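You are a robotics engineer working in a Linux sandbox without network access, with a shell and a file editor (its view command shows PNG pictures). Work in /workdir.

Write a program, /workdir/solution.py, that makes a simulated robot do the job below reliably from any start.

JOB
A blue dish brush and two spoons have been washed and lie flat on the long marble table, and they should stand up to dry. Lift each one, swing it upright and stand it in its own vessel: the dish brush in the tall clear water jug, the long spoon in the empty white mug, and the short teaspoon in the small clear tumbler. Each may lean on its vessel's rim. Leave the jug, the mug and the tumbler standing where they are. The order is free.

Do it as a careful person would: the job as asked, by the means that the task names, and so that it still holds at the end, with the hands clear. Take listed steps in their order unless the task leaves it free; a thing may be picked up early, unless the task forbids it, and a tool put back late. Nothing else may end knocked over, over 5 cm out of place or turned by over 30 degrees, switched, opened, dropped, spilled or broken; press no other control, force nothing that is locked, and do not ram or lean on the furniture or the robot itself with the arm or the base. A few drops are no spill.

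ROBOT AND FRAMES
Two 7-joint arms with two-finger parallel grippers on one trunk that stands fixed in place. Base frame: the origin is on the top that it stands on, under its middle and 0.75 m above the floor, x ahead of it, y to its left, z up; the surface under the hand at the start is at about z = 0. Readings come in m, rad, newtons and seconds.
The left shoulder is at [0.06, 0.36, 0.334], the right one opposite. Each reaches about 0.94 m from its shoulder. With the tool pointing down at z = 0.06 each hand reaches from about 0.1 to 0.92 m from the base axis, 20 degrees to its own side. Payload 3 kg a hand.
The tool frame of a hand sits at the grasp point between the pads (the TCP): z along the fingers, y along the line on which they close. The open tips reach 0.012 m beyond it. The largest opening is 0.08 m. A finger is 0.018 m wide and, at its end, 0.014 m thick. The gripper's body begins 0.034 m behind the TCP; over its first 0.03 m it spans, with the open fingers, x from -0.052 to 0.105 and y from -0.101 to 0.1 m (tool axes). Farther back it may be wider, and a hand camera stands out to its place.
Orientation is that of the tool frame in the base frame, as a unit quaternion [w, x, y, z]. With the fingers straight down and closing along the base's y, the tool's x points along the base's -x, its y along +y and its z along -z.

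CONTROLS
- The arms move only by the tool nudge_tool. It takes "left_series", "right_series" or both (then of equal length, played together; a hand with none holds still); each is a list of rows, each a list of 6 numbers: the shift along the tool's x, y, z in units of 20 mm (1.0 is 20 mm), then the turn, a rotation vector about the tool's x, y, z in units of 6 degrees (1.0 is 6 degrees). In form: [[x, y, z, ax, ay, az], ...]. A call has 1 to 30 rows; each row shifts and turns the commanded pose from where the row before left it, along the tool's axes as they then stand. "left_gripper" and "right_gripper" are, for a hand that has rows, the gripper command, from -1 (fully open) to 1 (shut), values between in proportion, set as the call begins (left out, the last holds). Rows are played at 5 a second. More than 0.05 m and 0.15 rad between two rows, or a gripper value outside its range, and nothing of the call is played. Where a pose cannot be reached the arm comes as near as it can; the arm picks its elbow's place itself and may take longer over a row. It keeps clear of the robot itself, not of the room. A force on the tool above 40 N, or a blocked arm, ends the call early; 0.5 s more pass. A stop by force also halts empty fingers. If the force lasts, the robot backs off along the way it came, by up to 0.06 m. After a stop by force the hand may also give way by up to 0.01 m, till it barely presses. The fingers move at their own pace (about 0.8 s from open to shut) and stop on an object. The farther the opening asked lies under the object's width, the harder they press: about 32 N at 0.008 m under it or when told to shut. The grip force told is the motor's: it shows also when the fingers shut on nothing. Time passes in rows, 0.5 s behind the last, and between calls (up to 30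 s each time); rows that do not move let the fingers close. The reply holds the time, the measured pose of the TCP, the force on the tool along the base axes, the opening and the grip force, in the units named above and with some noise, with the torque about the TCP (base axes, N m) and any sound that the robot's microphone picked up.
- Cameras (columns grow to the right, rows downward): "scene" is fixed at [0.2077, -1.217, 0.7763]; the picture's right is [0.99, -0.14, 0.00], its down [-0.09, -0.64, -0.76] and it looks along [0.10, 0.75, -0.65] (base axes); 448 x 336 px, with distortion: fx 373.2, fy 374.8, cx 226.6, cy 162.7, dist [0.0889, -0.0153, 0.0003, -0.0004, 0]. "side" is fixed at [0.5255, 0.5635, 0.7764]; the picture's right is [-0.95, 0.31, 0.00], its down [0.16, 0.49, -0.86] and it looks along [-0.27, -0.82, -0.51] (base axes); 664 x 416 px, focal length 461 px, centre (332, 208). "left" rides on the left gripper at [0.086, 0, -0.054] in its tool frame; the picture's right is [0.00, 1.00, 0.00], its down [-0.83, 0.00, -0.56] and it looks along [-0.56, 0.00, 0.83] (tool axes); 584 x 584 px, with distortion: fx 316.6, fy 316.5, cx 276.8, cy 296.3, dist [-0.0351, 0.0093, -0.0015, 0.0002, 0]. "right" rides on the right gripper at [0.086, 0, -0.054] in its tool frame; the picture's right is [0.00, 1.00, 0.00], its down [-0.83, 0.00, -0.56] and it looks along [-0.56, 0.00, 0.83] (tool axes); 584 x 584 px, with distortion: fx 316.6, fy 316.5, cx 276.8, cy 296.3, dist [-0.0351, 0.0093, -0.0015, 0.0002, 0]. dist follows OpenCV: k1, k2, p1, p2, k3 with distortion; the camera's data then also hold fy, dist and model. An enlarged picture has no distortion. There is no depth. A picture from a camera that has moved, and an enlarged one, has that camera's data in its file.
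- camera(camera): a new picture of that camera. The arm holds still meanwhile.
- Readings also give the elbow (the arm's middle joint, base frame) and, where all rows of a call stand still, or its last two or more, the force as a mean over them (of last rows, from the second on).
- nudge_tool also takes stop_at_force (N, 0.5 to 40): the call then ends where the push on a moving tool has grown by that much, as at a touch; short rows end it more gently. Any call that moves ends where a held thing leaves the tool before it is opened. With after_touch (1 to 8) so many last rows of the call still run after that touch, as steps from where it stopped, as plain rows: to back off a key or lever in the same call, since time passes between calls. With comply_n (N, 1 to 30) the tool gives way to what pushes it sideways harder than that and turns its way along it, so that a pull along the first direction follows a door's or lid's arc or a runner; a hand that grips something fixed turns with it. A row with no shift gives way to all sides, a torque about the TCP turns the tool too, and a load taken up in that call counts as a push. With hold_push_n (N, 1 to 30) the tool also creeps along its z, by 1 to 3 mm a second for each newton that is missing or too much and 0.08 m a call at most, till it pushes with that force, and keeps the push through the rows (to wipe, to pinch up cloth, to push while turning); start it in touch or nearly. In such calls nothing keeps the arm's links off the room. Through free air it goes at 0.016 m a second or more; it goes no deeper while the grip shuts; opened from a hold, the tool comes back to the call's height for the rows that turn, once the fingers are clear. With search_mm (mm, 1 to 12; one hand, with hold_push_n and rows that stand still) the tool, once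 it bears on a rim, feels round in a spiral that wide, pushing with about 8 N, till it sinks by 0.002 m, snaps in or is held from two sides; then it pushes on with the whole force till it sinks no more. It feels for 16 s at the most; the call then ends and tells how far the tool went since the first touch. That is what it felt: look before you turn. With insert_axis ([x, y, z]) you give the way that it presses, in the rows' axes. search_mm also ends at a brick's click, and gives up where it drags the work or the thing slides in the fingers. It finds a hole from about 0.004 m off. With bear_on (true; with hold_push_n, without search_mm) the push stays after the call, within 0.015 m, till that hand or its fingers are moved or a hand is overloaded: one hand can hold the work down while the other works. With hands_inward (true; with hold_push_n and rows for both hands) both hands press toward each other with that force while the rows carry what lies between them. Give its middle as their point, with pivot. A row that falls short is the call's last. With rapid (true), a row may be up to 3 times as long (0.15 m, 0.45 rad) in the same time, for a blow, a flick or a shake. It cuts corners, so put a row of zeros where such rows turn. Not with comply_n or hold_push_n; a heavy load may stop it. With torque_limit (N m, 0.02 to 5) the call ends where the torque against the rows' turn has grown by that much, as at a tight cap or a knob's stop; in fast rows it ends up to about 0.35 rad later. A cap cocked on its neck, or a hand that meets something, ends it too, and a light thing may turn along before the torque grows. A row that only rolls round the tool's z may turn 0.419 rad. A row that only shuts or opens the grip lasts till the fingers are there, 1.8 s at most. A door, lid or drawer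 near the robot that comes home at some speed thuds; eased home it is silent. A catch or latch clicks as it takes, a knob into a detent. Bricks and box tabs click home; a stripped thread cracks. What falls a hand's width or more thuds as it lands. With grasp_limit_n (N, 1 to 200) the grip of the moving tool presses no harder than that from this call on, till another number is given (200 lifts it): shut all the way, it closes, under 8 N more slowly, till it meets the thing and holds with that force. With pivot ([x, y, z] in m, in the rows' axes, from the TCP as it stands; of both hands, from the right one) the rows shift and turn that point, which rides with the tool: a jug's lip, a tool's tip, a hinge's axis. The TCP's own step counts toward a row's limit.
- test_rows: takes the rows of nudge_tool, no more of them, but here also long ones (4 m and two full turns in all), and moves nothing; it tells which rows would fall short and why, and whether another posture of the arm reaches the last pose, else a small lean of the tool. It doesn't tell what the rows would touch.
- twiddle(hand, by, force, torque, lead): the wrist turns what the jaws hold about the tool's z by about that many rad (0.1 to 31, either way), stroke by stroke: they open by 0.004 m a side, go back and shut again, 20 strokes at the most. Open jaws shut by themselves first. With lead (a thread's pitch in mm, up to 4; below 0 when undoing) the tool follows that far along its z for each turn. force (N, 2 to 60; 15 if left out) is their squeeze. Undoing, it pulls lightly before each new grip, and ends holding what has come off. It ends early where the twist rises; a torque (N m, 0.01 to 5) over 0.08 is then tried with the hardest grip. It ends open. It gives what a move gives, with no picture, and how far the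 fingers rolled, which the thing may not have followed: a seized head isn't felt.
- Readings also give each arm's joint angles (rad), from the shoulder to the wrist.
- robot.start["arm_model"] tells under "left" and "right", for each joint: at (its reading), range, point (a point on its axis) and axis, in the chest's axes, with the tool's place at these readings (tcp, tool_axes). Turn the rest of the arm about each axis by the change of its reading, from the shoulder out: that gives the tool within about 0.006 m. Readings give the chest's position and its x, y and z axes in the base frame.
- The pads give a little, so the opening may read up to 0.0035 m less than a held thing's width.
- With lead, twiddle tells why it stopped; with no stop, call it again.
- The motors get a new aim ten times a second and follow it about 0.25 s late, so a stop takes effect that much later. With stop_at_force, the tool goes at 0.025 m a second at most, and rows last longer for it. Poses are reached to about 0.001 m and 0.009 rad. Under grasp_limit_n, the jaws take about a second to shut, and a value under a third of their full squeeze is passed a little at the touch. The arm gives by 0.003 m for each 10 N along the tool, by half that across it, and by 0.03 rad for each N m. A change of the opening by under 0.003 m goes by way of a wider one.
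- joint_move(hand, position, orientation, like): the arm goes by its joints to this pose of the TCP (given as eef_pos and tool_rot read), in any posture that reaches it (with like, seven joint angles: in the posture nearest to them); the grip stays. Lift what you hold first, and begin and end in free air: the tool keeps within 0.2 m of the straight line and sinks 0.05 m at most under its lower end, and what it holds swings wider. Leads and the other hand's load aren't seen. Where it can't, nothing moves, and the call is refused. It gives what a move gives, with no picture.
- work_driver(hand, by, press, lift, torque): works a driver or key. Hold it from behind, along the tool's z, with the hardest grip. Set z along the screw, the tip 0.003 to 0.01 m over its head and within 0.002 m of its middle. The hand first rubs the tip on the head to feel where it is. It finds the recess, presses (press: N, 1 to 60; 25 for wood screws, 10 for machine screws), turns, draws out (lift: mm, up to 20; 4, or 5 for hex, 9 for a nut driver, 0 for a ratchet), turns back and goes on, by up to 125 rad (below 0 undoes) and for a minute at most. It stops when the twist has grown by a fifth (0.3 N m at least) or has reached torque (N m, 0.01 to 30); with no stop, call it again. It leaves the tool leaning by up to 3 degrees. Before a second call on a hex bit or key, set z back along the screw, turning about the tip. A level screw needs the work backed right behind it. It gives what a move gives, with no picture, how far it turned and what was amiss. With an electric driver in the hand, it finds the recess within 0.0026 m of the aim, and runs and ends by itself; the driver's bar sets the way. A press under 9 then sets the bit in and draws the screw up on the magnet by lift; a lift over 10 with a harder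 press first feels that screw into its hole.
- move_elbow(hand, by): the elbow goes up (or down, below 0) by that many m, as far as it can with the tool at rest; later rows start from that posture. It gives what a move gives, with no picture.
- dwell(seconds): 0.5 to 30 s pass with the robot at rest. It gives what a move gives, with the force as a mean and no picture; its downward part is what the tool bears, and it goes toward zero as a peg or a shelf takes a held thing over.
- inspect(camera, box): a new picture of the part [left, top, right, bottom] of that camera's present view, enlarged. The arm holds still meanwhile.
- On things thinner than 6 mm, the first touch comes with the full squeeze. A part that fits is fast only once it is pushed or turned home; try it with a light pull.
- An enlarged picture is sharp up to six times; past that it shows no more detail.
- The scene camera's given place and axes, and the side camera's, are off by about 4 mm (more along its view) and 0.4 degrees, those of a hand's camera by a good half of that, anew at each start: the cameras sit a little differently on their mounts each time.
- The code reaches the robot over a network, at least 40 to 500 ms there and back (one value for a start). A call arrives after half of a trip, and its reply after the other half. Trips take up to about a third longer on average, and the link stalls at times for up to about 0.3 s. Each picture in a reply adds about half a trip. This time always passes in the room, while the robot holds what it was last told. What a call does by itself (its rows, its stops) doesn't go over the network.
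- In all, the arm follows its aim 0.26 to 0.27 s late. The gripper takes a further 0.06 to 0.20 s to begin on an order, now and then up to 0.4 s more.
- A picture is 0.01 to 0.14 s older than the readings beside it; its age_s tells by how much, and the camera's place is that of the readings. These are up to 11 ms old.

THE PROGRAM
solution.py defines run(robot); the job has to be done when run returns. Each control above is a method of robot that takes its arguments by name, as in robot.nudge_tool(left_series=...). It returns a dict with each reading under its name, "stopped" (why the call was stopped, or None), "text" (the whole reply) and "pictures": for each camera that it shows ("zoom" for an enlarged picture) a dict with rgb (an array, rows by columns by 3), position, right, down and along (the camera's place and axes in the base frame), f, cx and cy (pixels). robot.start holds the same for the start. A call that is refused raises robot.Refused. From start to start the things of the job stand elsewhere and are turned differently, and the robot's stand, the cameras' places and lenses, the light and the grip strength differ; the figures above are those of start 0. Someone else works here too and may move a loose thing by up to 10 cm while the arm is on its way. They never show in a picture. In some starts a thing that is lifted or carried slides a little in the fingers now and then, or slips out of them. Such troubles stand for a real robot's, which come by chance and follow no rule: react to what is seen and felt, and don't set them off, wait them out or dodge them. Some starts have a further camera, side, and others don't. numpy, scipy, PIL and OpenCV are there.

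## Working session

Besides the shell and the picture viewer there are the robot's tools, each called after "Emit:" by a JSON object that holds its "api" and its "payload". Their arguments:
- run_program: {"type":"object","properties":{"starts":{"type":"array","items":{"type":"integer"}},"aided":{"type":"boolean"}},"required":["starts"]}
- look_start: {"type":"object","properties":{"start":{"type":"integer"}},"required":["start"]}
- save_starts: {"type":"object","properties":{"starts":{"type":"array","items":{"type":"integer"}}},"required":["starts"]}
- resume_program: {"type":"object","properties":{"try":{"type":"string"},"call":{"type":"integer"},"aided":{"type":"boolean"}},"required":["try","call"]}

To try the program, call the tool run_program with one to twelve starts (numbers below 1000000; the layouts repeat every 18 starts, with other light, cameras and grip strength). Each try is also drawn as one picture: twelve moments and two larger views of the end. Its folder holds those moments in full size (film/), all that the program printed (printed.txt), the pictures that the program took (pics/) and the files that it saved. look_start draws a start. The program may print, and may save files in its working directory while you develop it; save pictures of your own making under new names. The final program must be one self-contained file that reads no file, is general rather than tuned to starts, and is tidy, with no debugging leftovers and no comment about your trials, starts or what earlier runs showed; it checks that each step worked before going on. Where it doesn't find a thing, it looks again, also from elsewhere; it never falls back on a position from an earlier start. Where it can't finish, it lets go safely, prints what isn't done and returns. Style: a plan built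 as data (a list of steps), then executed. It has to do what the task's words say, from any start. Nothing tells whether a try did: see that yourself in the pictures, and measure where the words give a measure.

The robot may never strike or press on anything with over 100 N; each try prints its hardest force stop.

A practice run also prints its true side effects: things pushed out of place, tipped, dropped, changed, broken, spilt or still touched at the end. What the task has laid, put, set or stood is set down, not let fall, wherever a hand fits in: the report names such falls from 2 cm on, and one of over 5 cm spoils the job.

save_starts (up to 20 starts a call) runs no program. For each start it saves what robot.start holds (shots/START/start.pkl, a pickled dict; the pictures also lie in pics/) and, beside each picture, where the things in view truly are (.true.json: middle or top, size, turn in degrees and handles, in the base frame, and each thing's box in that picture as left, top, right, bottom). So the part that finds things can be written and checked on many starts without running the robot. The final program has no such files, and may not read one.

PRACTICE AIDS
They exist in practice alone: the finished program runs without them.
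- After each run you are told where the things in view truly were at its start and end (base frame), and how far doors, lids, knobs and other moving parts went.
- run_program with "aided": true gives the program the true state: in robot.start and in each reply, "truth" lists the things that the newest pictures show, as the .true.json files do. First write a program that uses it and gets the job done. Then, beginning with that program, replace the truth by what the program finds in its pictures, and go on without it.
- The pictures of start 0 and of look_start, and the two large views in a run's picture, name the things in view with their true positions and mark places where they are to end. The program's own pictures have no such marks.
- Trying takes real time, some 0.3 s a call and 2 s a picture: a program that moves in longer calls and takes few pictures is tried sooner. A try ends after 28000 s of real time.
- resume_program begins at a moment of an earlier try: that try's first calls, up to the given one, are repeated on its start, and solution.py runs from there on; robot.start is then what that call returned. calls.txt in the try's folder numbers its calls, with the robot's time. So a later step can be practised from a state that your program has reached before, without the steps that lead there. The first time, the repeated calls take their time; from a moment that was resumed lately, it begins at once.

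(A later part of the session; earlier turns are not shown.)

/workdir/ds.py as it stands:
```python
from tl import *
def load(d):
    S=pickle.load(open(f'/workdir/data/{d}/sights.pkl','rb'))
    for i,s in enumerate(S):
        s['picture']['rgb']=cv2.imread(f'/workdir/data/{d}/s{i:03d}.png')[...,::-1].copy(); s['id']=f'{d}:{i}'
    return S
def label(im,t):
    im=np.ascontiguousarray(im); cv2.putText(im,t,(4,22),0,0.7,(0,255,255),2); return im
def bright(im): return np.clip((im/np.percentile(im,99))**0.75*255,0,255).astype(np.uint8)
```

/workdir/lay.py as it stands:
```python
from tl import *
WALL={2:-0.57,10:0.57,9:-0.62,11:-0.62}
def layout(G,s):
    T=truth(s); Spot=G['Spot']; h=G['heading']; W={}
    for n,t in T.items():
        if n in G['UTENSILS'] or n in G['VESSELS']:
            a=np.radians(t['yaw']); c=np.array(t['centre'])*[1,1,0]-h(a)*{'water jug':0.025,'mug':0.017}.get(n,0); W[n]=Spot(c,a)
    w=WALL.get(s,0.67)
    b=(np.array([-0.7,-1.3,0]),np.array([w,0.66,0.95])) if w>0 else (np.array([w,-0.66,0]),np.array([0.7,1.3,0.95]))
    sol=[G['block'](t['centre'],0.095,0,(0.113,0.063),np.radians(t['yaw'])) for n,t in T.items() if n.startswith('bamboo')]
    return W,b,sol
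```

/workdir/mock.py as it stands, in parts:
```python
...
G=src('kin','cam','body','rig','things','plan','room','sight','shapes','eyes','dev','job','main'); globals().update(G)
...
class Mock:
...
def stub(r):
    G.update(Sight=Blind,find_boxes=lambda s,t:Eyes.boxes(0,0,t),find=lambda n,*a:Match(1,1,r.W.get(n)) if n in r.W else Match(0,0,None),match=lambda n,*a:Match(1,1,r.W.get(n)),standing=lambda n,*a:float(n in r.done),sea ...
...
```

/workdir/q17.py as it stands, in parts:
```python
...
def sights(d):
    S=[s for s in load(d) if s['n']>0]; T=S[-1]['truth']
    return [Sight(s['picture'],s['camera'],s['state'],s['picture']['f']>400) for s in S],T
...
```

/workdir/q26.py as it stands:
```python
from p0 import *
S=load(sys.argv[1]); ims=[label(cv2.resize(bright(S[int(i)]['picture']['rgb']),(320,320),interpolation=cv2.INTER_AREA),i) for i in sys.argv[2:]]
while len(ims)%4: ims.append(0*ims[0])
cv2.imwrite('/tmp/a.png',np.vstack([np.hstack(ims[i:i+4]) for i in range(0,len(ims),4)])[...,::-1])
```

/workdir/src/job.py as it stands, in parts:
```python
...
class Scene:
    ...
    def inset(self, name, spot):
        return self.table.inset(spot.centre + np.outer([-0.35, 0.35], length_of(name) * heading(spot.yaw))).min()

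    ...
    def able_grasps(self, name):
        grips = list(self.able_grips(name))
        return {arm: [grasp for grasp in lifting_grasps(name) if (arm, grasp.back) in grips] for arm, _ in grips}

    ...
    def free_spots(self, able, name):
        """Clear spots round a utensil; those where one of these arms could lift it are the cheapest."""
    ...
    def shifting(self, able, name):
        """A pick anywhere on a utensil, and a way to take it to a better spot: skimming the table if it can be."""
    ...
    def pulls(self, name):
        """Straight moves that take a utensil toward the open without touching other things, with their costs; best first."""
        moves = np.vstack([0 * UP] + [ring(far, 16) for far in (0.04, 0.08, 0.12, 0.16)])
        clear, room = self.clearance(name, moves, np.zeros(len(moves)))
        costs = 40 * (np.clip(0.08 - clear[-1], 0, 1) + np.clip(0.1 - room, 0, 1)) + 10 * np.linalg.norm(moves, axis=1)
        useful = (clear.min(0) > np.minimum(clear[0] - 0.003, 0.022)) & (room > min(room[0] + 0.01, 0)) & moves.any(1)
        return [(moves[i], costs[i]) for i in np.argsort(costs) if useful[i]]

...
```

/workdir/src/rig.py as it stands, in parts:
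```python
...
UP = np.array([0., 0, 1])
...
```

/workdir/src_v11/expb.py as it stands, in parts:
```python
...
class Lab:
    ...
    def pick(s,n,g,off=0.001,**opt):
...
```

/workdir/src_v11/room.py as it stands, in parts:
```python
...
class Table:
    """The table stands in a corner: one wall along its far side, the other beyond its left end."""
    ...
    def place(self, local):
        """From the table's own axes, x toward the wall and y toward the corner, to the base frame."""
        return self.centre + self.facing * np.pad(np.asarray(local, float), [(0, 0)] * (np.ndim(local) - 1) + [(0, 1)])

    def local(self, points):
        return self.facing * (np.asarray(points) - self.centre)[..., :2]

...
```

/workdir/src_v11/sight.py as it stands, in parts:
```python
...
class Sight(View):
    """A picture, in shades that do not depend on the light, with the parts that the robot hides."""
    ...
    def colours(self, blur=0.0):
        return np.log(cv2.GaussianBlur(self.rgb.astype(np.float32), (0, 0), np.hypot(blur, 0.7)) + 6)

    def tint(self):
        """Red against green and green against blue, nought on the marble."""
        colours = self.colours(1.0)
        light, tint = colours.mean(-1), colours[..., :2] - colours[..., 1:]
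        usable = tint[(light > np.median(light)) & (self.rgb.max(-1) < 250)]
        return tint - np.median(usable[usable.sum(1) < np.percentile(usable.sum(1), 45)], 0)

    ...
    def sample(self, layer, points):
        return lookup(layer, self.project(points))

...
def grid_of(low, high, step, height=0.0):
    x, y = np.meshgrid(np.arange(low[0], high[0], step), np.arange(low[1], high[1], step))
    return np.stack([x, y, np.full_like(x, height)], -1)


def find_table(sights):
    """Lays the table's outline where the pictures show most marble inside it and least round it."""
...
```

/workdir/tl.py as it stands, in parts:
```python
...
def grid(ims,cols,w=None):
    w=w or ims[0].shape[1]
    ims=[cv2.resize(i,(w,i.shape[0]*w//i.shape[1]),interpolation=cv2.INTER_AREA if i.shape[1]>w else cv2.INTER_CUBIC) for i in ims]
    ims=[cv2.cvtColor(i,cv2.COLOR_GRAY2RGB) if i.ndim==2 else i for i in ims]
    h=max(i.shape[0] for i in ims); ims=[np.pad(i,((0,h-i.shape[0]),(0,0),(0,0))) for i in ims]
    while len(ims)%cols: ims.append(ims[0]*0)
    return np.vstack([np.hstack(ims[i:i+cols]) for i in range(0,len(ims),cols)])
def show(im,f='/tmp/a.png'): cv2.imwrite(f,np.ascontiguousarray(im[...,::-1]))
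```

```bash
cd /workdir && export OMP_NUM_THREADS=1 && cat > r7.py <<'E'
from p0 import *
def survey(d):
    S=pickle.load(open(f'data/{d}/sights.pkl','rb')); n=sum(s['n']==0 for s in S); out=[]
    for i,s in enumerate(S[:n+7]):
        s['picture']['rgb']=cv2.imread(f'data/{d}/s{i:03d}.png')[...,::-1].copy(); out.append(Sight(s['picture'],s['camera'],s['state']))
    return out
if __name__=='__main__':
  ims=[]
  for d in sys.argv[1:]:
    V=survey(d); table=find_table(V); cells=table.place(grid_of(-Table.HALF*[1,0.5],Table.HALF*[1,0.7],0.005)[...,:2])+0.005*UP
    tot=0; W=0.01
    for v in V:
        ray=(cells-v.eye)/v.eye[2]; w=v.sample(v.shown,cells)/np.linalg.norm(ray,axis=-1)**3
        l=v.colours(1).mean(-1); t=v.tint(); tot=tot+w[...,None]*np.dstack([v.sample(l-np.percentile(l,80),cells),v.sample(t,cells)]); W=W+w[...,None]
    m=tot/W; c=m[(np.linalg.norm(table.local(cells)-[0,0.2],axis=-1)<0.04)]; print(d,c.mean(0),c.std(0))
    ims.append(np.vstack([np.clip(200+120*m[...,0],0,255),np.clip(128+400*(m[...,1]+m[...,2]),0,255)]).astype(np.uint8))
  show(grid(ims,8))
E
python3 r7.py 043_333 043_334 043_335 043_336 043_337 043_338 043_339 043_340 043_341 043_342 043_343 043_344 042_327 042_328 042_329 042_330
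```

```text
043_333 [-0.487 -0.091 -0.237] [0.034 0.003 0.005]
043_334 [-1.193 -0.045 -0.17 ] [0.126 0.017 0.023]
043_335 [-0.294 -0.103 -0.249] [0.04  0.003 0.003]
043_336 [-0.511 -0.083 -0.23 ] [0.084 0.008 0.013]
043_337 [-0.428 -0.093 -0.235] [0.049 0.003 0.004]
043_338 [-0.532 -0.088 -0.242] [0.056 0.004 0.006]
043_339 [-0.515 -0.086 -0.236] [0.071 0.007 0.009]
043_340 [-0.683 -0.08  -0.227] [0.097 0.007 0.011]
043_341 [-0.555 -0.087 -0.239] [0.082 0.008 0.01 ]
043_342 [-0.512 -0.083 -0.227] [0.045 0.004 0.004]
043_343 [-0.656 -0.082 -0.229] [0.093 0.007 0.009]
043_344 [-0.358 -0.079 -0.221] [0.075 0.003 0.004]
042_327 [-0.688 -0.086 -0.22 ] [0.06  0.004 0.006]
042_328 [-0.925 -0.071 -0.212] [0.113 0.011 0.019]
042_329 [-0.533 -0.088 -0.237] [0.046 0.004 0.006]
042_330 [-0.729 -0.069 -0.211] [0.111 0.013 0.017]
```

View /tmp/a.png

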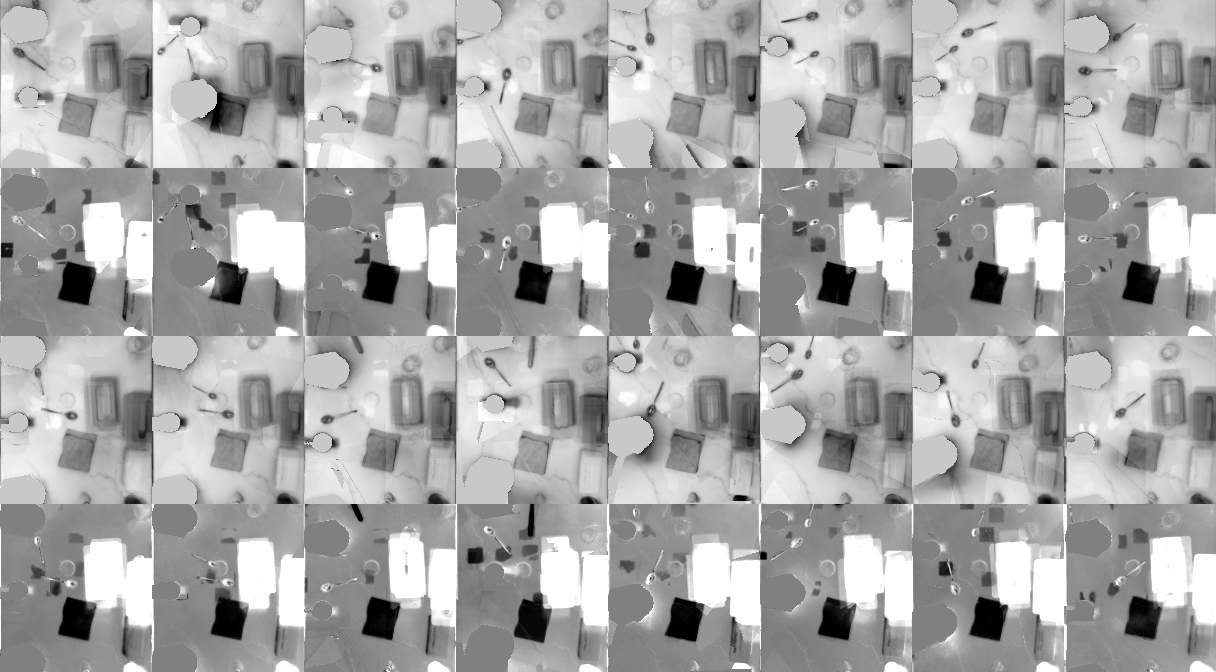

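```bash
cd /workdir && export OMP_NUM_THREADS=1 && for d in 037_start301 039_start319 ; do grep -E "shift|lift|drag|SETB" runs/$d/notes.txt | cut -c1-150 | head -5; done; cat > r8.py <<'E'
from mock import *
def setup(k,seed=None):
    G['RT']=[]; r=Mock(k,seed); stub(r); G['find_table']=lambda s:r.table; G['note']=lambda *a:0
    job=G['Job'](r); job.survey(); return r,job,job.scene
if __name__=='__main__':
    r,job,sc=setup(int(sys.argv[1])); name=sys.argv[2]
    for gone in ([],['spoon']):
        for g in gone: del sc.spots[g]
        able=sc.able_grasps(name); print('inset',sc.inset(name,sc.spots[name]))
        goals=sc.free_spots(able,name); print('skim goals',[(round(g.cost,1),g.spot.centre[:2].round(2).tolist(),round(g.spot.yaw*57.3)) for g in goals if g.skims][:6])
        s=sc.shifting(able,name); print(s and (s.cost,s.pick.cost,s.pick.grasp,s.skims,s.spot,sc.inset(name,s.spot)))
        print('pulls',sc.pulls(name)[:3])
E
python3 r8.py 13 teaspoon; grep -E '^\[(1[01][0-9]|12[0-9])/' runs/043_start339/notes.txt | cut -c1-150; python3 rl.py 043_start339 116 126 teaspoon | cut -c1-130; python3 q26.py 043_339 25 26 27 29
```

```text
[59/17 140s 251M] lift right teaspoon (1.2, 0.018, 0.785, 1.0, 0.0) 3.861
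[80/20 172s 251M] SETBACK the teaspoon slipped out of the fingers
[83/21 181s 251M] lift right teaspoon (0.833, 0.037, 0.873, 1.0, 0.0) 4.162
[131/30 288s 251M] shift left spoon (0.45, 0.091, -0.175, 1.0, 0.0) skim Spot(centre=array([ 0.208, -0.06 ,  0.   ]), yaw=np.float64(1.852190321435565
[156/33 337s 251M] lift right spoon (0.0, 0.06, 0.785, 1.0, 0.0) 3.584
[51/17 140s 251M] lift right teaspoon (1.2, 0.018, 0.785, 1.0, 0.0) 4.408
[96/26 219s 251M] shift left spoon (0.45, 0.091, -0.175, 1.0, 0.0) skim Spot(centre=array([ 0.23 , -0.195,  0.   ]), yaw=np.float64(-1.158163439884061
[124/29 260s 251M] lift right spoon (0.0, 0.06, 0.785, 1.0, 0.0) 2.081
[173/38 347s 251M] shift right dish brush (2.125, 0.05, 0.785, 1.0, 0.0) skim Spot(centre=array([ 0.215, -0.43 ,  0.   ]), yaw=np.float64(1.4185667065
[191/41 374s 251M] lift right dish brush (0.0, 0.029, 0.785, 1.0, 0.0) 1.984
inset 0.03030030454253546
skim goals [(np.float64(6.3), [0.17, 0.03], 121), (np.float64(29.4), [0.2, -0.03], -29), (np.float64(29.7), [0.2, -0.03], -4), (np.float64(30.1), [0.17, 0.03], 96), (np.float64(30.2), [0.2, -0.03], 21), (np.float64(30.2), [0.15, -0.05], -4)]
None
pulls [(array([ 0.015, -0.037,  0.   ]), np.float64(3.046446449006193)), (array([-0.  , -0.04,  0.  ]), np.float64(3.4131765539834165)), (array([ 0.028, -0.028,  0.   ]), np.float64(3.7645675915981456))]
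inset 0.03030030454253546
skim goals [(np.float64(5.0), [0.15, -0.16], -129), (np.float64(5.4), [0.2, -0.18], -79), (np.float64(5.7), [0.16, -0.11], 121), (np.float64(5.9), [0.15, -0.16], 171), (np.float64(6.2), [0.12, -0.01], 121), (np.float64(6.3), [0.17, 0.03], 121)]
(np.float64(38.738829465525946), np.float64(6.464003754485147), Grasp(cost=3.45, back=np.float64(0.0671328), tilt=np.float64(0.8726646259971648), side=1, skew=np.float64(0.4188790204786391)), True, Spot(centre=array([ 0.216, -0.106,  0.   ]), yaw=np.float64(0.3665191429188092), lie=0), np.float64(0.26030030454253544))
pulls [(array([ 0.074, -0.031,  0.   ]), np.float64(1.1781061954680698)), (array([0.16, 0.  , 0.  ]), np.float64(1.8853431795928652)), (array([0.12, 0.  , 0.  ]), np.float64(2.0572735317780277))]
[108/24 214s 251M] seat teaspoon 1 0.965 [41. 41.  0. -0.] e 2 -0 0
[108/24 215s 251M] close tumbler False 0.753 0.997 e 1 -1
[111/25 222s 251M] seat teaspoon 2 0.902 [41. 41. -1. -0.] e 1 0 1
[116/26 229s 251M] close tumbler False 1.09 1.15 e 2 -1
[119/26 234s 251M] floor -0.003
[123/26 239s 251M] STOP nudge_tool stopped in row 5 (right hand): the arm was blocked (hand on something outside); the commanded pose is now the measu
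[123/26 239s 251M] SETBACK the right hand did not get through: stopped in row 5 (right hand): the arm was blocked (hand on something outside); the com
[127/28 245s 251M] stands teaspoon 0
116 camera r 
       teaspoon [0.315, -0.441, 0.128] yaw -28.0 tilt 89 {'foot_top_z': [0.058, 0.197]}
117 nudge_ r rows 7 g None f 3 t 184.3 p [ 0.323 -0.444  0.123] w 0.0062 ff 44.1 F [0.1, -0.3, -0.5] q 
       teaspoon [0.315, -0.44, 0.095] yaw -27.0 tilt 89 {'foot_top_z': [0.025, 0.165]}
118 nudge_ r rows 17 g None f 3 t 187.1 p [ 0.324 -0.445  0.11 ] w 0.0062 ff 43.8 F [-0.4, -0.2, 1.0] q  STOP stopped in row 10 (r
       teaspoon [0.315, -0.441, 0.082] yaw -36.0 tilt 89 {'foot_top_z': [0.012, 0.152]}
119 nudge_ r rows 8 g None f 3 t 188.2 p [ 0.324 -0.445  0.11 ] w 0.0062 ff 43.9 F [-0.5, -0.4, -0.5] q  STOP stopped in row 2 (ri
       teaspoon [0.315, -0.441, 0.082] yaw -47.0 tilt 89 {'foot_top_z': [0.012, 0.152]}
120 nudge_ r rows 1 g None f None t 189.0 p [ 0.325 -0.445  0.111] w 0.0062 ff 44.4 F [0.3, -0.7, -0.5] q 
       teaspoon [0.316, -0.441, 0.083] yaw -36.0 tilt 89 {'foot_top_z': [0.013, 0.153]}
121 nudge_ r rows 7 g None f 3 t 190.6 p [ 0.336 -0.449  0.109] w 0.0062 ff 44.1 F [0.2, -0.1, 0.5] q  STOP stopped in row 5 (righ
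       teaspoon [0.324, -0.443, 0.082] yaw 156.0 tilt 97 {'foot_top_z': [0.011, 0.152]}
122 nudge_ r rows 3 g 0.19999999999999996 f None t 192.2 p [ 0.336 -0.449  0.109] w 0.0322 ff 0.1 F [-0.2, -0.3, -0.1] q 
       teaspoon [0.323, -0.443, 0.082] yaw 156.0 tilt 95 {'foot_top_z': [0.011, 0.152]}
123 nudge_ r rows 7 g None f None t 193.7 p [ 0.366 -0.462  0.123] w 0.0322 ff 0.2 F [0.1, 1.0, -0.9] q  STOP stopped in row 5 (ri
       teaspoon [0.323, -0.443, 0.082] yaw 156.0 tilt 95 {'foot_top_z': [0.011, 0.152]}
124 nudge_ r rows 3 g -0.1499999999999999 f None t 195.2 p [ 0.366 -0.462  0.123] w 0.0461 ff 0.0 F [-0.1, -0.6, -0.1] q 
       teaspoon [0.323, -0.443, 0.082] yaw 156.0 tilt 95 {'foot_top_z': [0.011, 0.152]}
125 camera r 
       teaspoon [0.323, -0.443, 0.082] yaw 156.0 tilt 95 {'foot_top_z': [0.011, 0.152]}
126 nudge_ r rows 2 g None f 5 t 196.9 p [ 0.359 -0.478  0.123] w 0.0461 ff 0.0 F [-0.6, -0.5, 0.0] q 
       teaspoon [0.323, -0.443, 0.082] yaw 156.0 tilt 95 {'foot_top_z': [0.011, 0.152]}
```

View /tmp/a.png

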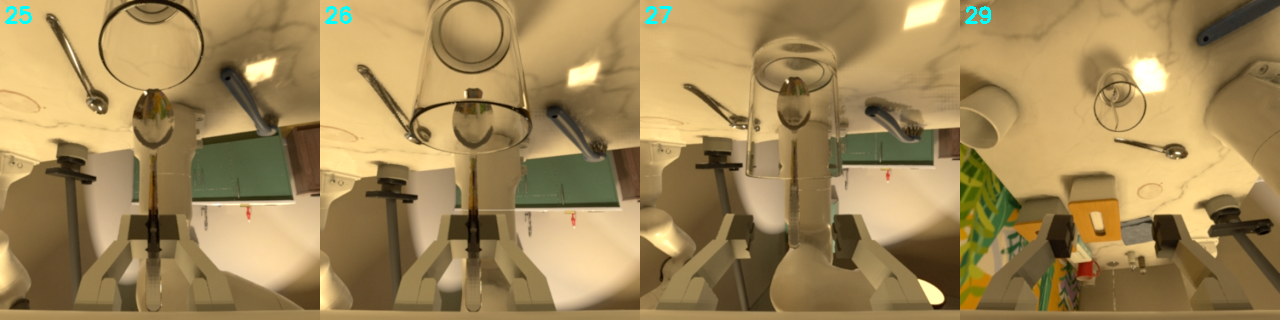

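```bash
cd /workdir; wc -l src/*; cat src/job.py
```

```text
   207 src/body.py
    29 src/cam.py
    44 src/dev.py
    27 src/exp1.py
    19 src/exp10.py
    13 src/exp11.py
    41 src/exp12.py
    39 src/exp13.py
    27 src/exp14.py
    26 src/exp15.py
    13 src/exp16.py
    16 src/exp2.py
    16 src/exp3.py
    80 src/exp4.py
    18 src/exp5.py
    26 src/exp6.py
    25 src/exp7.py
    46 src/exp8.py
    17 src/exp9.py
    40 src/expb.py
    30 src/expc.py
    51 src/expp.py
    17 src/expu.py
   167 src/eyes.py
    23 src/eyes_truth.py
     6 src/head.py
   666 src/job.py
   103 src/kin.py
    49 src/main.py
   252 src/plan.py
   145 src/rig.py
    27 src/room.py
    59 src/shapes.py
   179 src/sight.py
    90 src/things.py
  2633 total
# ---------------------------------------------------------------- the job
FOLDED = np.array([0, -0.7, 0, 2.25, 0, 1.55, 0])
EMPTY, ON_EDGE = 0.0005, 0.0032  # openings under which the fingers hold nothing, or a spoon by its thin side
BRINK = 0.13  # nothing is lifted nearer to the table's edge than this
Pick = namedtuple('Pick', 'cost arm grasp way')
Goal = namedtuple('Goal', 'cost spot skims')
Shift = namedtuple('Shift', 'cost pick way spot skims')


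class Scene:
    """What is known of the things, and the ways that it leaves the arms."""

    def __init__(self, rig):
        self.rig, self.table, self.clutter = rig, None, []
        self.spots, self.stood, self.failed = {}, set(), {arm: [] for arm in OTHER}
        self.arms, self.parks, self.arm, self.held, self.eyes = [], {}, None, None, []

    def solids(self, without):
        """All that is in the way. A vessel that is yet to be found may be anywhere."""
        found = [solid for name, spot in self.spots.items() if name not in without for solid in solids_of(name, spot)]
        anywhere = [block(self.table.place([0.18, 0]), vessel.top + 0.03, 0, Table.HALF - [0.18, 0]) for name, vessel in VESSELS.items() if name not in self.spots]
        return found + anywhere + self.clutter + [stood_solid(name, self.spots[HOMES[name]].centre) for name in sorted(self.stood)]

    def find(self, name, sights, without, last, within=0.03, refuted=()):
        """The best match of a thing this close to where it last was, or else on the open table."""
        others = [(other, spot) for other, spot in self.spots.items() if other != name and other not in without]
        taken = self.clutter + [block(spot.centre, 1, VESSELS[other].outer) if other in VESSELS else solids_of(other, spot)[0]
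                                for other, spot in [*others, *product([name], refuted)]]

        def free(points):
            return np.min([block_distance(points, solid) for solid in taken] + [self.table.inset(points) + 0.04], 0) > 0.004

        bounds = self.table.place(np.array([-Table.HALF, [Table.HALF[0], Table.OPEN]])) if last is None else last.centre + [[-within], [within]]
        return find(name, sights, bounds.min(0)[:2], bounds.max(0)[:2], free, self.rig.rng, last)

    def space(self, arm, without=(), width=None, load=None):
        other = self.rig.q(OTHER[arm]) if arm == self.arm else self.parks[OTHER[arm]]
        return Space(arm, self.rig.q(arm), other, self.table, self.solids(without), width or self.rig.width(arm), load, self.failed[arm])

    def choose_parks(self):
        """Ranks the arms by their nearness to the work, and finds each a posture out of the way."""
        work = self.table.place([0, -0.25])
        self.arms = sorted(OTHER, key=lambda arm: np.linalg.norm(SHOULDER * MIRROR[arm] - work))
        for self.arm in self.arms:
            q = FOLDED + np.outer(np.linspace(-2.6, 2.6, 27), np.eye(7)[0])
            places = ball_places(self.arm, q, BALLS[BALLS[:, 0] >= 2])[..., :2]
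            away = np.min([np.linalg.norm(places - point[:2], axis=-1) for point in (work, 0 * UP)], (0, 2)) - 0.02 * np.abs(q[:, 0]) + 1
            self.parks[self.arm] = q[np.argmax(np.where(self.space(self.arm).gap(q, TRAVEL) > 0, away, 0))]

    def picks(self, arm, name, grasps, height, most):
        """Ways for an arm to come down on a utensil with one of these grasps, best first."""
        space = self.space(arm, [name], UTENSILS[name].opening)
        options = descents(space, name, self.spots[name], grasps, height)
        return [Pick(way.cost, arm, options[way.index][2], way) for way in clear_ways(space, options, CLOSE, most=most)]

    def inset(self, name, spot):
        return self.table.inset(spot.centre + np.outer([-0.35, 0.35], length_of(name) * heading(spot.yaw))).min()

    def lifting_pick(self, able, name):
        picks = (pick for arm, grasps in able.items() for pick in self.picks(arm, name, grasps, lift_height(name), 18))
        return next((pick for pick in picks if pick.cost < 10), None)

    def placing(self, arm, name, seat, reached=None):
        """The best way for an arm to stand a utensil in its vessel, with its stance, or None; on from a pose of it that the hand has reached."""
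        vessel, centre, space = VESSELS[HOMES[name]], self.spots[HOMES[name]].centre, self.space(arm, [name], UTENSILS[name].opening)
        options = [(placing_path(seat_hold(name, seat), vessel, stance, centre), cost, stance) for stance, cost in stances(name, vessel, centre, self.table.bounds)]
        if reached is None:
            ways = clear_ways(space, options, CLOSE)
        else:
            aim = self.rig.aim[arm]
            options = [([aim, *path[1:]], cost + 30 * apart(aim, path[reached]), stance) for path, cost, stance in options if apart(aim, path[reached]) < 0.04]
            ways = clear_ways(space, options, CLOSE / 2, space.q)
        return (ways[0], options[ways[0].index][2]) if ways else None

    def able_grips(self, name):
        """The arms and the places on its handle by which a utensil can be stood in its vessel."""
        return ((arm, back) for arm in self.arms for back in UTENSILS[name].grips
                if self.placing(arm, name, seat_of(name, lifting_grasps(name)[0]._replace(back=back))))

    def able_grasps(self, name):
        grips = list(self.able_grips(name))
        return {arm: [grasp for grasp in lifting_grasps(name) if (arm, grasp.back) in grips] for arm, _ in grips}

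    def bars(self, name):
        """Whether this utensil, once it stands, would leave no way to the vessel of another."""
        others = [other for other in HOMES if other != name and other not in self.stood and any(self.able_grips(other))]
        self.stood.add(name)
        barred = not all(any(self.able_grips(other)) for other in others)
        self.stood.remove(name)
        return barred

    def clearance(self, name, moves, turns):
        """For moves of a lying utensil: its gap to all else along the way, and the room for a hand over it at the end."""
        here, share, along = self.spots[name], np.linspace(0, 1, 13)[:, None, None], sections(name, 7)[0][:, :1]
        points = (here.centre + share * moves)[:, :, None] + along * heading(here.yaw + share[..., 0] * turns)[:, :, None]
        clear = np.min([block_distance(points, solid) for solid in self.solids([name, self.held])] + [self.table.inset(points) + 0.01]
                       + [rod_distance(points, *MAST[3][:2]) - MAST[3][2]], (0, 3))
        hand = points[-1] + 0.09 * UP
        return clear, np.min([foot_distance(hand) - 0.015, *(rod_distance(hand, a, b) - radius for a, b, radius in MAST[2:])], (0, 2))

    def free_spots(self, able, name):
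        """Clear spots round a utensil; those where one of these arms could lift it are the cheapest."""
        here = self.spots[name]
        moves = np.vstack([0 * UP] + [ring(far, 12 if far < 0.15 else 20) for far in (0.04, 0.08, 0.12, 0.17, 0.23, 0.31)])
        moves, turns = np.repeat(moves, 15, 0), np.tile(np.radians(np.arange(-175, 176, 25)), len(moves))
        clear, room = self.clearance(name, moves, turns)
        usable = np.flatnonzero((clear[-1] > 0.03) & (room > -0.01))
        costs = 8 * np.linalg.norm(moves, axis=1) + 0.7 * np.abs(turns) + 40 * np.clip(0.06 - np.minimum(clear[-1], room + 0.02), 0, 0.1)
        skims = clear.min(0) >= np.minimum(clear[0] - 0.002, 0.028)
        goals = [Goal(costs[i] + 3 * (not skims[i]), here._replace(centre=here.centre + moves[i], yaw=here.yaw + turns[i]), skims[i]) for i in usable]
        costs = np.array([goal.cost for goal in goals])
        totals = np.full(len(goals), np.inf)
        for arm, grasps in able.items():
            paths = [plumb_path(name, grasps[0], goal.spot, lift_height(name)) for goal in goals]
            for way in clear_ways(self.space(arm, [name], UTENSILS[name].opening), list(zip(paths, costs + 2 * self.arms.index(arm))), 0.012, most=80):
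                totals[way.index] = min(totals[way.index], way.cost)
        brink = np.array([np.interp(self.inset(name, goal.spot), [0, BRINK, BRINK + 0.01, BRINK + 0.06], [16, 6, 1, 0]) for goal in goals])
        places = np.c_[8 * moves, 0.7 * heading(turns)][usable]
        onward = (2 * cross_distance(places, places) + totals - costs + brink).min(1, initial=20)
        totals = np.where(np.isfinite(totals), totals, 25 + 0.5 * costs + onward) + brink
        return [goals[i]._replace(cost=totals[i]) for i in np.argsort(totals)[:150]]

    def layings(self, arm, name, grasp, goals, height):
        """Ways for an arm that holds a utensil in this grasp to lay it at one of these goals."""
        options = [(plumb_path(name, grasp, goal.spot, height), goal.cost) for goal in goals]
        return clear_ways(self.space(arm, [name], UTENSILS[name].opening), options, CLOSE, most=1)

    def shifting(self, able, name):
        """A pick anywhere on a utensil, and a way to take it to a better spot: skimming the table if it can be."""
        picks = [pick._replace(cost=pick.cost + 2 * rank) for rank, arm in enumerate(self.arms)
                 for pick in self.picks(arm, name, shifting_grasps(name), HOVER, 120)]
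        kinds = {}
        for pick in sorted(picks, key=lambda pick: pick.cost):
            kinds.setdefault((pick.arm, *np.round(pick.way.first / 1.2), round(pick.grasp.tilt * 2), round(pick.grasp.back / 0.04)), pick)
        goals = [goal for goal in self.free_spots(able, name) if apart(lying(goal.spot), lying(self.spots[name])) > 0.008]
        near, options = [goal for goal in goals if goal.skims], []
        for pick in list(kinds.values())[:25] if goals else []:
            if any(shift.cost < pick.cost + goals[0].cost + 1 for shift in options):
                break
            skims = [(skim_path(pick.way.poses[-1], grasp_hold(name, settled(pick.grasp)), goal.spot), goal.cost) for goal in near]
            ways = clear_ways(self.space(pick.arm, [name], UTENSILS[name].opening), skims, CLOSE, pick.way.last, 1)
            options += [Shift(pick.cost + way.cost, pick, way, near[way.index].spot, True) for way in ways]
            if 0.38 < pick.grasp.back / length_of(name) < 0.5 and abs(pick.grasp.skew) < 0.3:
                ways = self.layings(pick.arm, name, pick.grasp, goals, 1.5 * HOVER)
                options += [Shift(pick.cost + way.cost + 6, pick, way, goals[way.index].spot, False) for way in ways]
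        return min(options, key=lambda shift: shift.cost, default=None)

    def pulls(self, name):
        """Straight moves that take a utensil toward the open without touching other things, with their costs; best first."""
        moves = np.vstack([0 * UP] + [ring(far, 16) for far in (0.04, 0.08, 0.12, 0.16)])
        clear, room = self.clearance(name, moves, np.zeros(len(moves)))
        costs = 40 * (np.clip(0.08 - clear[-1], 0, 1) + np.clip(0.1 - room, 0, 1)) + 10 * np.linalg.norm(moves, axis=1)
        useful = (clear.min(0) > np.minimum(clear[0] - 0.003, 0.022)) & (room > min(room[0] + 0.01, 0)) & moves.any(1)
        return [(moves[i], costs[i]) for i in np.argsort(costs) if useful[i]]

    def dragging(self, name):
        """A way and an arm that draw a utensil toward the open with one fingertip, or None."""
        options, pulls = [], self.pulls(name)
        for arm in self.arms:
            space = self.space(arm, [name], WIDE_OPEN)
            poses = pressings(space, name, self.spots[name], self.rig.rng)
            groups = ([(drag_path(pose, move), cost) for pose in poses for move, cost in pulls[first:first + 5]] for first in range(0, len(pulls), 5))
            options += [(way, arm) for way in next(filter(None, (clear_ways(space, drags, CLOSE) for drags in groups)), [])]
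        return min(options, key=lambda option: option[0].cost, default=None)

    def seen_from(self, q, cells, reach):
        """How well the working hand's camera sees each cell of the table in each posture."""
        axes, origins = link_frames(self.arm, q)
        eye = origins[:, 7] + axes[:, 7] @ CAMERA_PLACE
        ray = cells - eye[:, None]
        local, far = ray @ (axes[:, 7] @ CAMERA_AXES), np.linalg.norm(ray, axis=-1)
        across, down = local[..., 0] / np.maximum(local[..., 2], 1e-3), local[..., 1] / np.maximum(local[..., 2], 1e-3)
        inside = (np.abs(across) < 0.78) & (down > -0.8) & (down < 0.2) & ((np.abs(across) > 0.2) | (self.held is None))
        arms = [np.c_[ball_places(OTHER[self.arm], self.rig.q(OTHER[self.arm]), BALLS)[0], BALLS[:, 4]], BASES]
        arms += [np.r_[spot.centre + 0.045 * UP, 0.048] for name, spot in self.spots.items() if name == 'mug']
        own = BALLS[BALLS[:, 0] <= 4]
        for k, places in enumerate(ball_places(self.arm, q, own)):
            balls = np.vstack(arms + [np.c_[places, own[:, 4]]])
            offset = balls[:, :3] - eye[k]
            along = np.clip(unit(ray[k]) @ offset.T, 0, far[k][:, None])
            inside[k] &= (dot(offset, offset) - 2 * along * (unit(ray[k]) @ offset.T) + along ** 2 > balls[:, 3] ** 2).all(1)
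        return inside * well_seen(ray, reach)

    def lookout(self, space, cells, need, reach):
        """The posture from which the hand camera sees most of the cells that need a look."""
        rng, count = self.rig.rng, 500
        target = cells[rng.choice(len(cells), count, p=need / need.sum())]
        eye = target + np.c_[rng.normal(0, 0.09, (count, 2)), rng.uniform(0.42 * reach, min(0.9 * reach, 0.5), count)]
        rot, pos = camera_pose(eye, target + np.c_[rng.normal(0, 0.06, (count, 2)), np.zeros(count)], heading(rng.uniform(0, 2 * np.pi, count)))
        q = postures(self.arm, rot, pos, ROLLS).reshape(count, -1, 7)
        effort = np.where(slack(q) > 0.2, np.linalg.norm(q - space.q, axis=-1), np.inf)
        q, effort = q[np.arange(count), effort.argmin(1)], effort.min(1)
        effort += sum(5 * np.exp(-np.linalg.norm(eye - earlier, axis=1) / 0.06) for earlier in self.eyes[-5:])
        keep = np.argsort(effort)[:min(250, np.isfinite(effort).sum())]
        keep = keep[space.gap(q[keep], TRAVEL) > 0]
        if not len(keep):
            raise Setback('there is no place to look from')
        best = keep[np.argmax((self.seen_from(q[keep], cells, reach) @ need + 0.01) / (1 + 0.12 * effort[keep]))]
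        self.eyes.append(eye[best])
< truncated lines 237-415 >
...sure = self.confirm(name, guess, sights, np.roll((0.52, 0.38), turn))
                if sure:
                    self.scene.spots[name] = found.spot
                    self.doubted.discard(name)
                    return True
                if max(guess.quality, found.quality) < 0.75 and guess.spot is not last:
                    refuted.append(guess.spot)
        return False

    def look_twice(self):
        """Two pictures from side by side, the left one first. The hand steps to where it has more room."""
        (rot, pos), space, first = self.rig.aim[self.arm], self.space(), self.look()
        places = pos + np.outer([0.018, -0.018], rot[:, 1])
        side = np.argmin([space.crowding(follow(self.arm, space.q[None], rot[None], place[None])) for place in places])
        self.move([(rot, places[side])], 0.01, stop_at_force=5)
        return [first, self.look()][::1 - 2 * side]

    def stands(self, name, places):
        """Whether a utensil is seen to stand out of its vessel, from where the hand is or from so many other places."""
        vessel, spot = HOMES[name], self.scene.spots[HOMES[name]]
        for place in range(places + 1):
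            if place:
                self.travel(self.scene.lookout(self.space(), np.vstack([points_of(vessel, spot) + high * UP for high in (0, 0.05)]), np.ones(24), 0.45))
            area = standing(name, self.look_twice(), spot, self.scene.table.bounds)
            note('stands', name, round(area * 1e6))
            if area > 0.00012:
                return True
        return False

    def search(self, name):
        """Looks for a thing anew, first round where it last was. A utensil that got lost over its vessel may stand in it."""
        scene = self.scene
        if name in scene.stood and self.stands(name, 2):
            self.done.add(name)
            del scene.spots[name]
            raise Setback(f'the {name} stands already')
        if not self.locate(name, [], 8, scene.spots.get(name)):
            raise NoRoom(f'the {name} is not to be found')
        scene.stood.discard(name)

    def recheck(self, name, sight, tolerance):
        """A thing has to be where it was; tells the small move from where it was thought to be."""
        old = new = self.scene.spots[name]
        found, sight = self.examine(name, sight, old, 0.45)
        if name in VESSELS or match(name, [sight], old, self.rig.rng, 1).view > 0.3:
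            quality, view, new = found
            if quality < 0.38 or view < 0.2 or not same_spot(name, old, new, tolerance, [sight]):
                self.doubted.add(name)
                raise Setback(f'the {name} is not where it was')
        self.scene.spots[name] = new if name in UTENSILS else old._replace(centre=new.centre)
        return compose(lying(new), inverse(lying(old)))

    def check_hold(self, clear=True):
        """A spoon that has rolled onto its edge, or anything that shows poorly, does not tell how it sits: a few times it is gripped anew."""
        if (self.rig.width(self.arm) < ON_EDGE or not clear) and self.regrips[self.held] < 4:
            self.regrips[self.held] += 1
            raise PoorHold(f'the {self.held} sits badly in the fingers')

    def measure_seat(self, sights):
        self.check_hold()
        seat, quality = seat_seen(self.held, sights, self.rig.width(self.arm), self.seat, self.rig.rng)
        note('seat', self.held, len(sights), quality, np.r_[1000 * seat.back, np.degrees(seat[1:4])].round(), seat_error(self.held, seat, self.rig.pose(self.arm)))
        if quality < 0.35:
            raise Setback(f'the {self.held} is not seen in the hand')
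        self.seat = seat
        if LOG.get('force') and len(sights) == 2 and not self.regrips[self.held]: quality = 0  # dev
        self.check_hold(quality > 0.45)

    # ------------------------------------------------------------ handling
    def follow_up(self, way, onward=()):
        self.scene.failed[self.arm].append(way.first)
        self.travel(way.first)
        if not self.rig.reaches(self.arm, [*way.poses, *onward]):
            raise Setback(f'the {self.arm} hand cannot follow its way')

    def approach(self, arm, way, opening, onward=()):
        """Takes the opened hand to the start of a way that it can follow. Till a grip succeeds, the posture counts as a poor one."""
        self.use(arm)
        self.rig.grip(arm, opening)
        self.follow_up(way, onward)

    def take(self, name, pick, onward=()):
        """Goes down to a lying utensil and grips it."""
        poses = pick.way.poses
        self.approach(pick.arm, pick.way, UTENSILS[name].opening, onward)
        if apart(poses[0], poses[2]) > 0.02:
            self.recheck(name, self.look(), 0.02)
            self.retreat = poses[:1]
            self.move(poses[1:3])
        change = self.recheck(name, self.look(), 0.015)
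        poses = [compose(change, pose) for pose in poses]
        self.retreat = poses[-2::-1]
        self.move(poses[2:5], 0.005, stop_at_force=4)
        touch = self.feel_down(poses[-1], 0.003, 0)
        self.doubted.add(name)
        if touch is not None and touch > 0.0025:
            raise self.bump(f'the hand came down on something beside the {name}')
        self.recheck(name, self.look(), 0.012)
        self.rig.grip(self.arm, 0)
        note('width', self.rig.width(self.arm), touch)
        if self.rig.width(self.arm) < EMPTY or self.rig.state['stopped']:
            raise Setback(f'the fingers did not shut on the {name}')
        self.scene.failed[self.arm].pop()
        self.doubted.discard(name)
        self.scene.held, self.seat = name, seat_of(name, pick.grasp)
        self.seat = self.seat._replace(roll=self.seat.roll + self.scene.spots[name].lie)

    def lay(self, way, spot, slope=0.0):
        """Lays the held utensil at a spot; where it slopes, its low end first."""
        name, rest = self.held, way.poses[-1]
        self.travel(way.first)
        reach = length_of(name) - self.seat.back
        arc = [reach * (np.sin(angle) * UP + (1 - np.cos(angle)) * heading(spot.yaw)) for angle in np.linspace(slope, 0, 5)]
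        self.rig.slide(self.arm, [shifted(rest, by + 0.002 * UP) for by in [arc[0] + 0.03 * UP, *arc]], 0.005, stop_at_force=8)
        self.scene.spots[name], self.retreat = spot, way.poses[-2::-1]
        self.let_go(UTENSILS[name].opening)

    def drag(self, name, way, arm):
        """Sets a fingertip on a utensil that cannot be gripped where it lies, and draws it out."""
        note('drag', arm, name, way.cost, way.poses[3][1], way.poses[3][0][:, 2], way.poses[-2][1] - way.poses[3][1])
        self.approach(arm, way, WIDE_OPEN)
        poses = way.poses
        for stage in (1, 2):
            rot, pos = self.recheck(name, self.look(), 0.015)
            tip = poses[3][1] + lowest_tips(poses[3][0][None])[0]
            poses = _, near, _, press, *_, end, clear = [shifted(pose, pos + rot @ tip - tip) for pose in poses]
            self.retreat = [near, clear]
            self.move([poses[stage]], 0.01)
        touch = self.feel_down(press, 0.002, 0.015)
        note('touch', touch)
        if touch is None or not self.rig.state['stopped']:
            raise Setback(f'the fingertip did not come down on the {name}')
        for high in touch + np.array([-0.001, -0.0002, 0.0006]):
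            moved = (self.rig.aim[arm][1] - press[1]) * [1, 1, 0]
            if not self.rig.slide(arm, [shifted(press, moved + high * UP), shifted(end, high * UP)], 0.005, stop_at_force=18):
                break
        spot, moved = self.scene.spots[name], (self.rig.aim[arm][1] - press[1]) * [1, 1, 0]
        note('dragged', moved, high - touch, self.rig.state['stopped'])
        self.scene.spots[name] = spot._replace(centre=spot.centre + moved)
        self.doubted.add(name)
        self.retreat = [shifted(press, 0.85 * moved + 0.15 * (end[1] - press[1]) + 0.015 * UP), clear]
        self.back_off()

    def shift(self, name, shift):
        """Grips a utensil and lays it at a better spot."""
        note('shift', shift.pick.arm, name, shift.pick.grasp, 'skim' if shift.skims else 'HIGH', shift.spot, shift.cost)
        path = shift.way.poses
        self.take(name, shift.pick, path[1:-3:2] if shift.skims else [])
        if shift.skims:
            self.retreat = None
            self.move([shifted(self.rig.aim[self.arm], SKIM * UP), *path[1:-3]], 0.012)
            self.rig.slide(self.arm, [shifted(path[-3], 0.0015 * UP)], 0.002, stop_at_force=3)
            self.scene.spots[name], self.retreat = shift.spot, path[-2:]
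            self.let_go(UTENSILS[name].opening)
        else:
            self.back_off()
            self.lay(shift.way, shift.spot)
        with suppress(Setback):
            self.recheck(name, self.look(), 0.03)

    def make_room(self, name, vessel):
        """Finds a way to grip a utensil near its handle's end, moving it first to where there is one."""
        for turn in range(6):
            for thing in [thing for thing in (*VESSELS, name) if thing in self.doubted]:
                self.search(thing)
            if not turn and self.put_off[name] < 4 and self.scene.bars(name):
                self.put_off[name] += 1
                raise NoRoom(f'the {name} would stand in the way of another')
            able = self.scene.able_grasps(name)
            if not able:
                raise NoRoom(f'neither hand can get over the {vessel}')
            self.pick = self.scene.lifting_pick(able, name)
            if self.pick and self.scene.inset(name, self.scene.spots[name]) > BRINK:
                return
            shift = self.scene.shifting(able, name)
            if self.pick and not (shift and shift.skims and self.scene.inset(name, shift.spot) > self.scene.inset(name, self.scene.spots[name]) + 0.02):
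                return
            if shift and shift.cost > 24 and not self.put_off[name]:
                self.put_off[name] += 1
                raise NoRoom(f'the {name} is better left till there is more room')
            if shift and shift.pick.cost < 12:
                self.shift(name, shift)
            elif drag := self.scene.dragging(name):
                self.drag(name, *drag)
            else:
                break
        raise NoRoom(f'there is no room to lift the {name}')

    def lift(self, name, vessel):
        """Grips a utensil near its handle's end and raises it."""
        note('lift', self.pick.arm, name, self.pick.grasp, self.pick.cost)
        self.take(name, self.pick)
        self.check_hold()
        self.back_off()
        self.look(at_load=True)

    def path(self, vessel):
        return placing_path(seat_hold(self.held, self.seat), VESSELS[vessel], self.stance, self.scene.spots[vessel].centre)

    def line_up(self, reached):
        """Chooses the stance anew for what was last seen; tells whether the hand can go on from the pose that it has reached."""
        found = self.scene.placing(self.arm, self.held, self.seat, reached)
        if found:
            self.stance = found[1]
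        return found and self.rig.reaches(self.arm, found[0].poses[1:])

    def bring(self, name, vessel):
        """Carries the held utensil to its vessel and swings it upright over the rim, making sure of both."""
        for _ in range(4):
            for thing in sorted(self.doubted & VESSELS.keys()):
                self.search(thing)
            found = self.scene.placing(self.arm, name, self.seat)
            if not found:
                raise Setback(f'there is no room for the hand over the {vessel}')
            note('place', found[0].cost)
            self.scene.failed[self.arm].append(found[0].first)
            self.travel(found[0].first)
            sight = self.look(at_load=True)
            self.recheck(vessel, sight, 0.03)
            if self.line_up(0):
                self.move(self.path(vessel)[1:2])
                self.look(at_load=True, earlier=[sight])
                if self.line_up(1):
                    return
        raise Setback(f'the {name} cannot be brought in line with the {vessel}')

    def lower(self, name, vessel):
        """Lets the held utensil down onto the vessel's floor."""
        _, over, inside, floor, *_ = self.path(vessel)
        self.move([over])
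        self.retreat = [over]
        if self.feel_down(inside, 0, 0) is not None:
            raise self.bump(f'something was in the way into the {vessel}')
        self.recheck(vessel, self.look(), 0.015)
        touch = self.feel_down(floor, 0.01, 0.015)
        note('floor', touch)
        self.check()
        if touch is None:
            raise Setback(f'the {name} did not meet the floor of the {vessel}')
        self.seat = self.seat._replace(back=self.seat.back - touch - 0.001)

    def release(self, name, vessel):
        """Leans the utensil toward the rim and leaves it there."""
        *_, floor, leaning, half, clear = self.path(vessel)
        self.move([floor])
        self.rig.slide(self.arm, [leaning], 0.005, stop_at_force=3)
        self.retreat = [half, clear]
        self.lose(name)
        self.let_go(UTENSILS[name].opening)
        if not self.stands(name, 0):
            raise Setback(f'the {name} is not seen in the {vessel}')
        del self.scene.spots[name]
        self.done.add(name)

    def put_down(self):
        """Lays the held utensil on a free part of the table."""
        name, (back, pitch, *_) = self.held, self.seat
        side = 1 if pitch > -np.pi / 4 else -1
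        grasp = Grasp(0, back, min(np.pi / 2 - side * pitch, np.pi / 4), side, 0.0)
        goals = self.scene.free_spots(self.scene.able_grasps(name), name)
        ways = self.scene.layings(self.arm, name, grasp, goals, 1.5 * HOVER if balanced(name, back) else lift_height(name))
        if not ways:
            raise Setback(f'there is no room to put the {name} down')
        self.lay(ways[0], goals[ways[0].index].spot, np.pi / 2 - grasp.tilt - side * pitch)
        self.doubted.add(name)

    def recover(self, keep):
        """Gets the hand clear after a setback; what it holds is kept if it is this thing, or else put down."""
        if self.held and self.rig.pose(self.arm)[1][2] > HOVER and (self.retreat is not None):
            self.rig.grip(self.arm, 0)
            self.back_off()
            if self.held != keep or balanced(self.held, self.seat.back):
                self.put_down()
        else:
            if self.held:
                self.doubted.add(self.held)
            self.let_go(max(self.rig.width(self.arm), min(self.rig.width(self.arm) + 0.024, UTENSILS['dish brush'].opening)))

    def finish(self):
        """Folds the working arm away."""
        self.travel(self.scene.parks[self.arm])

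    def abandon(self):
        """Lets what is still held down to where it touches, and opens the hand."""
        self.rig.slide(self.arm, [shifted(self.rig.aim[self.arm], -self.rig.aim[self.arm][1] * UP)], 0.005, stop_at_force=4)
        self.retreat = None
        self.let_go(UTENSILS[self.held].opening)
```

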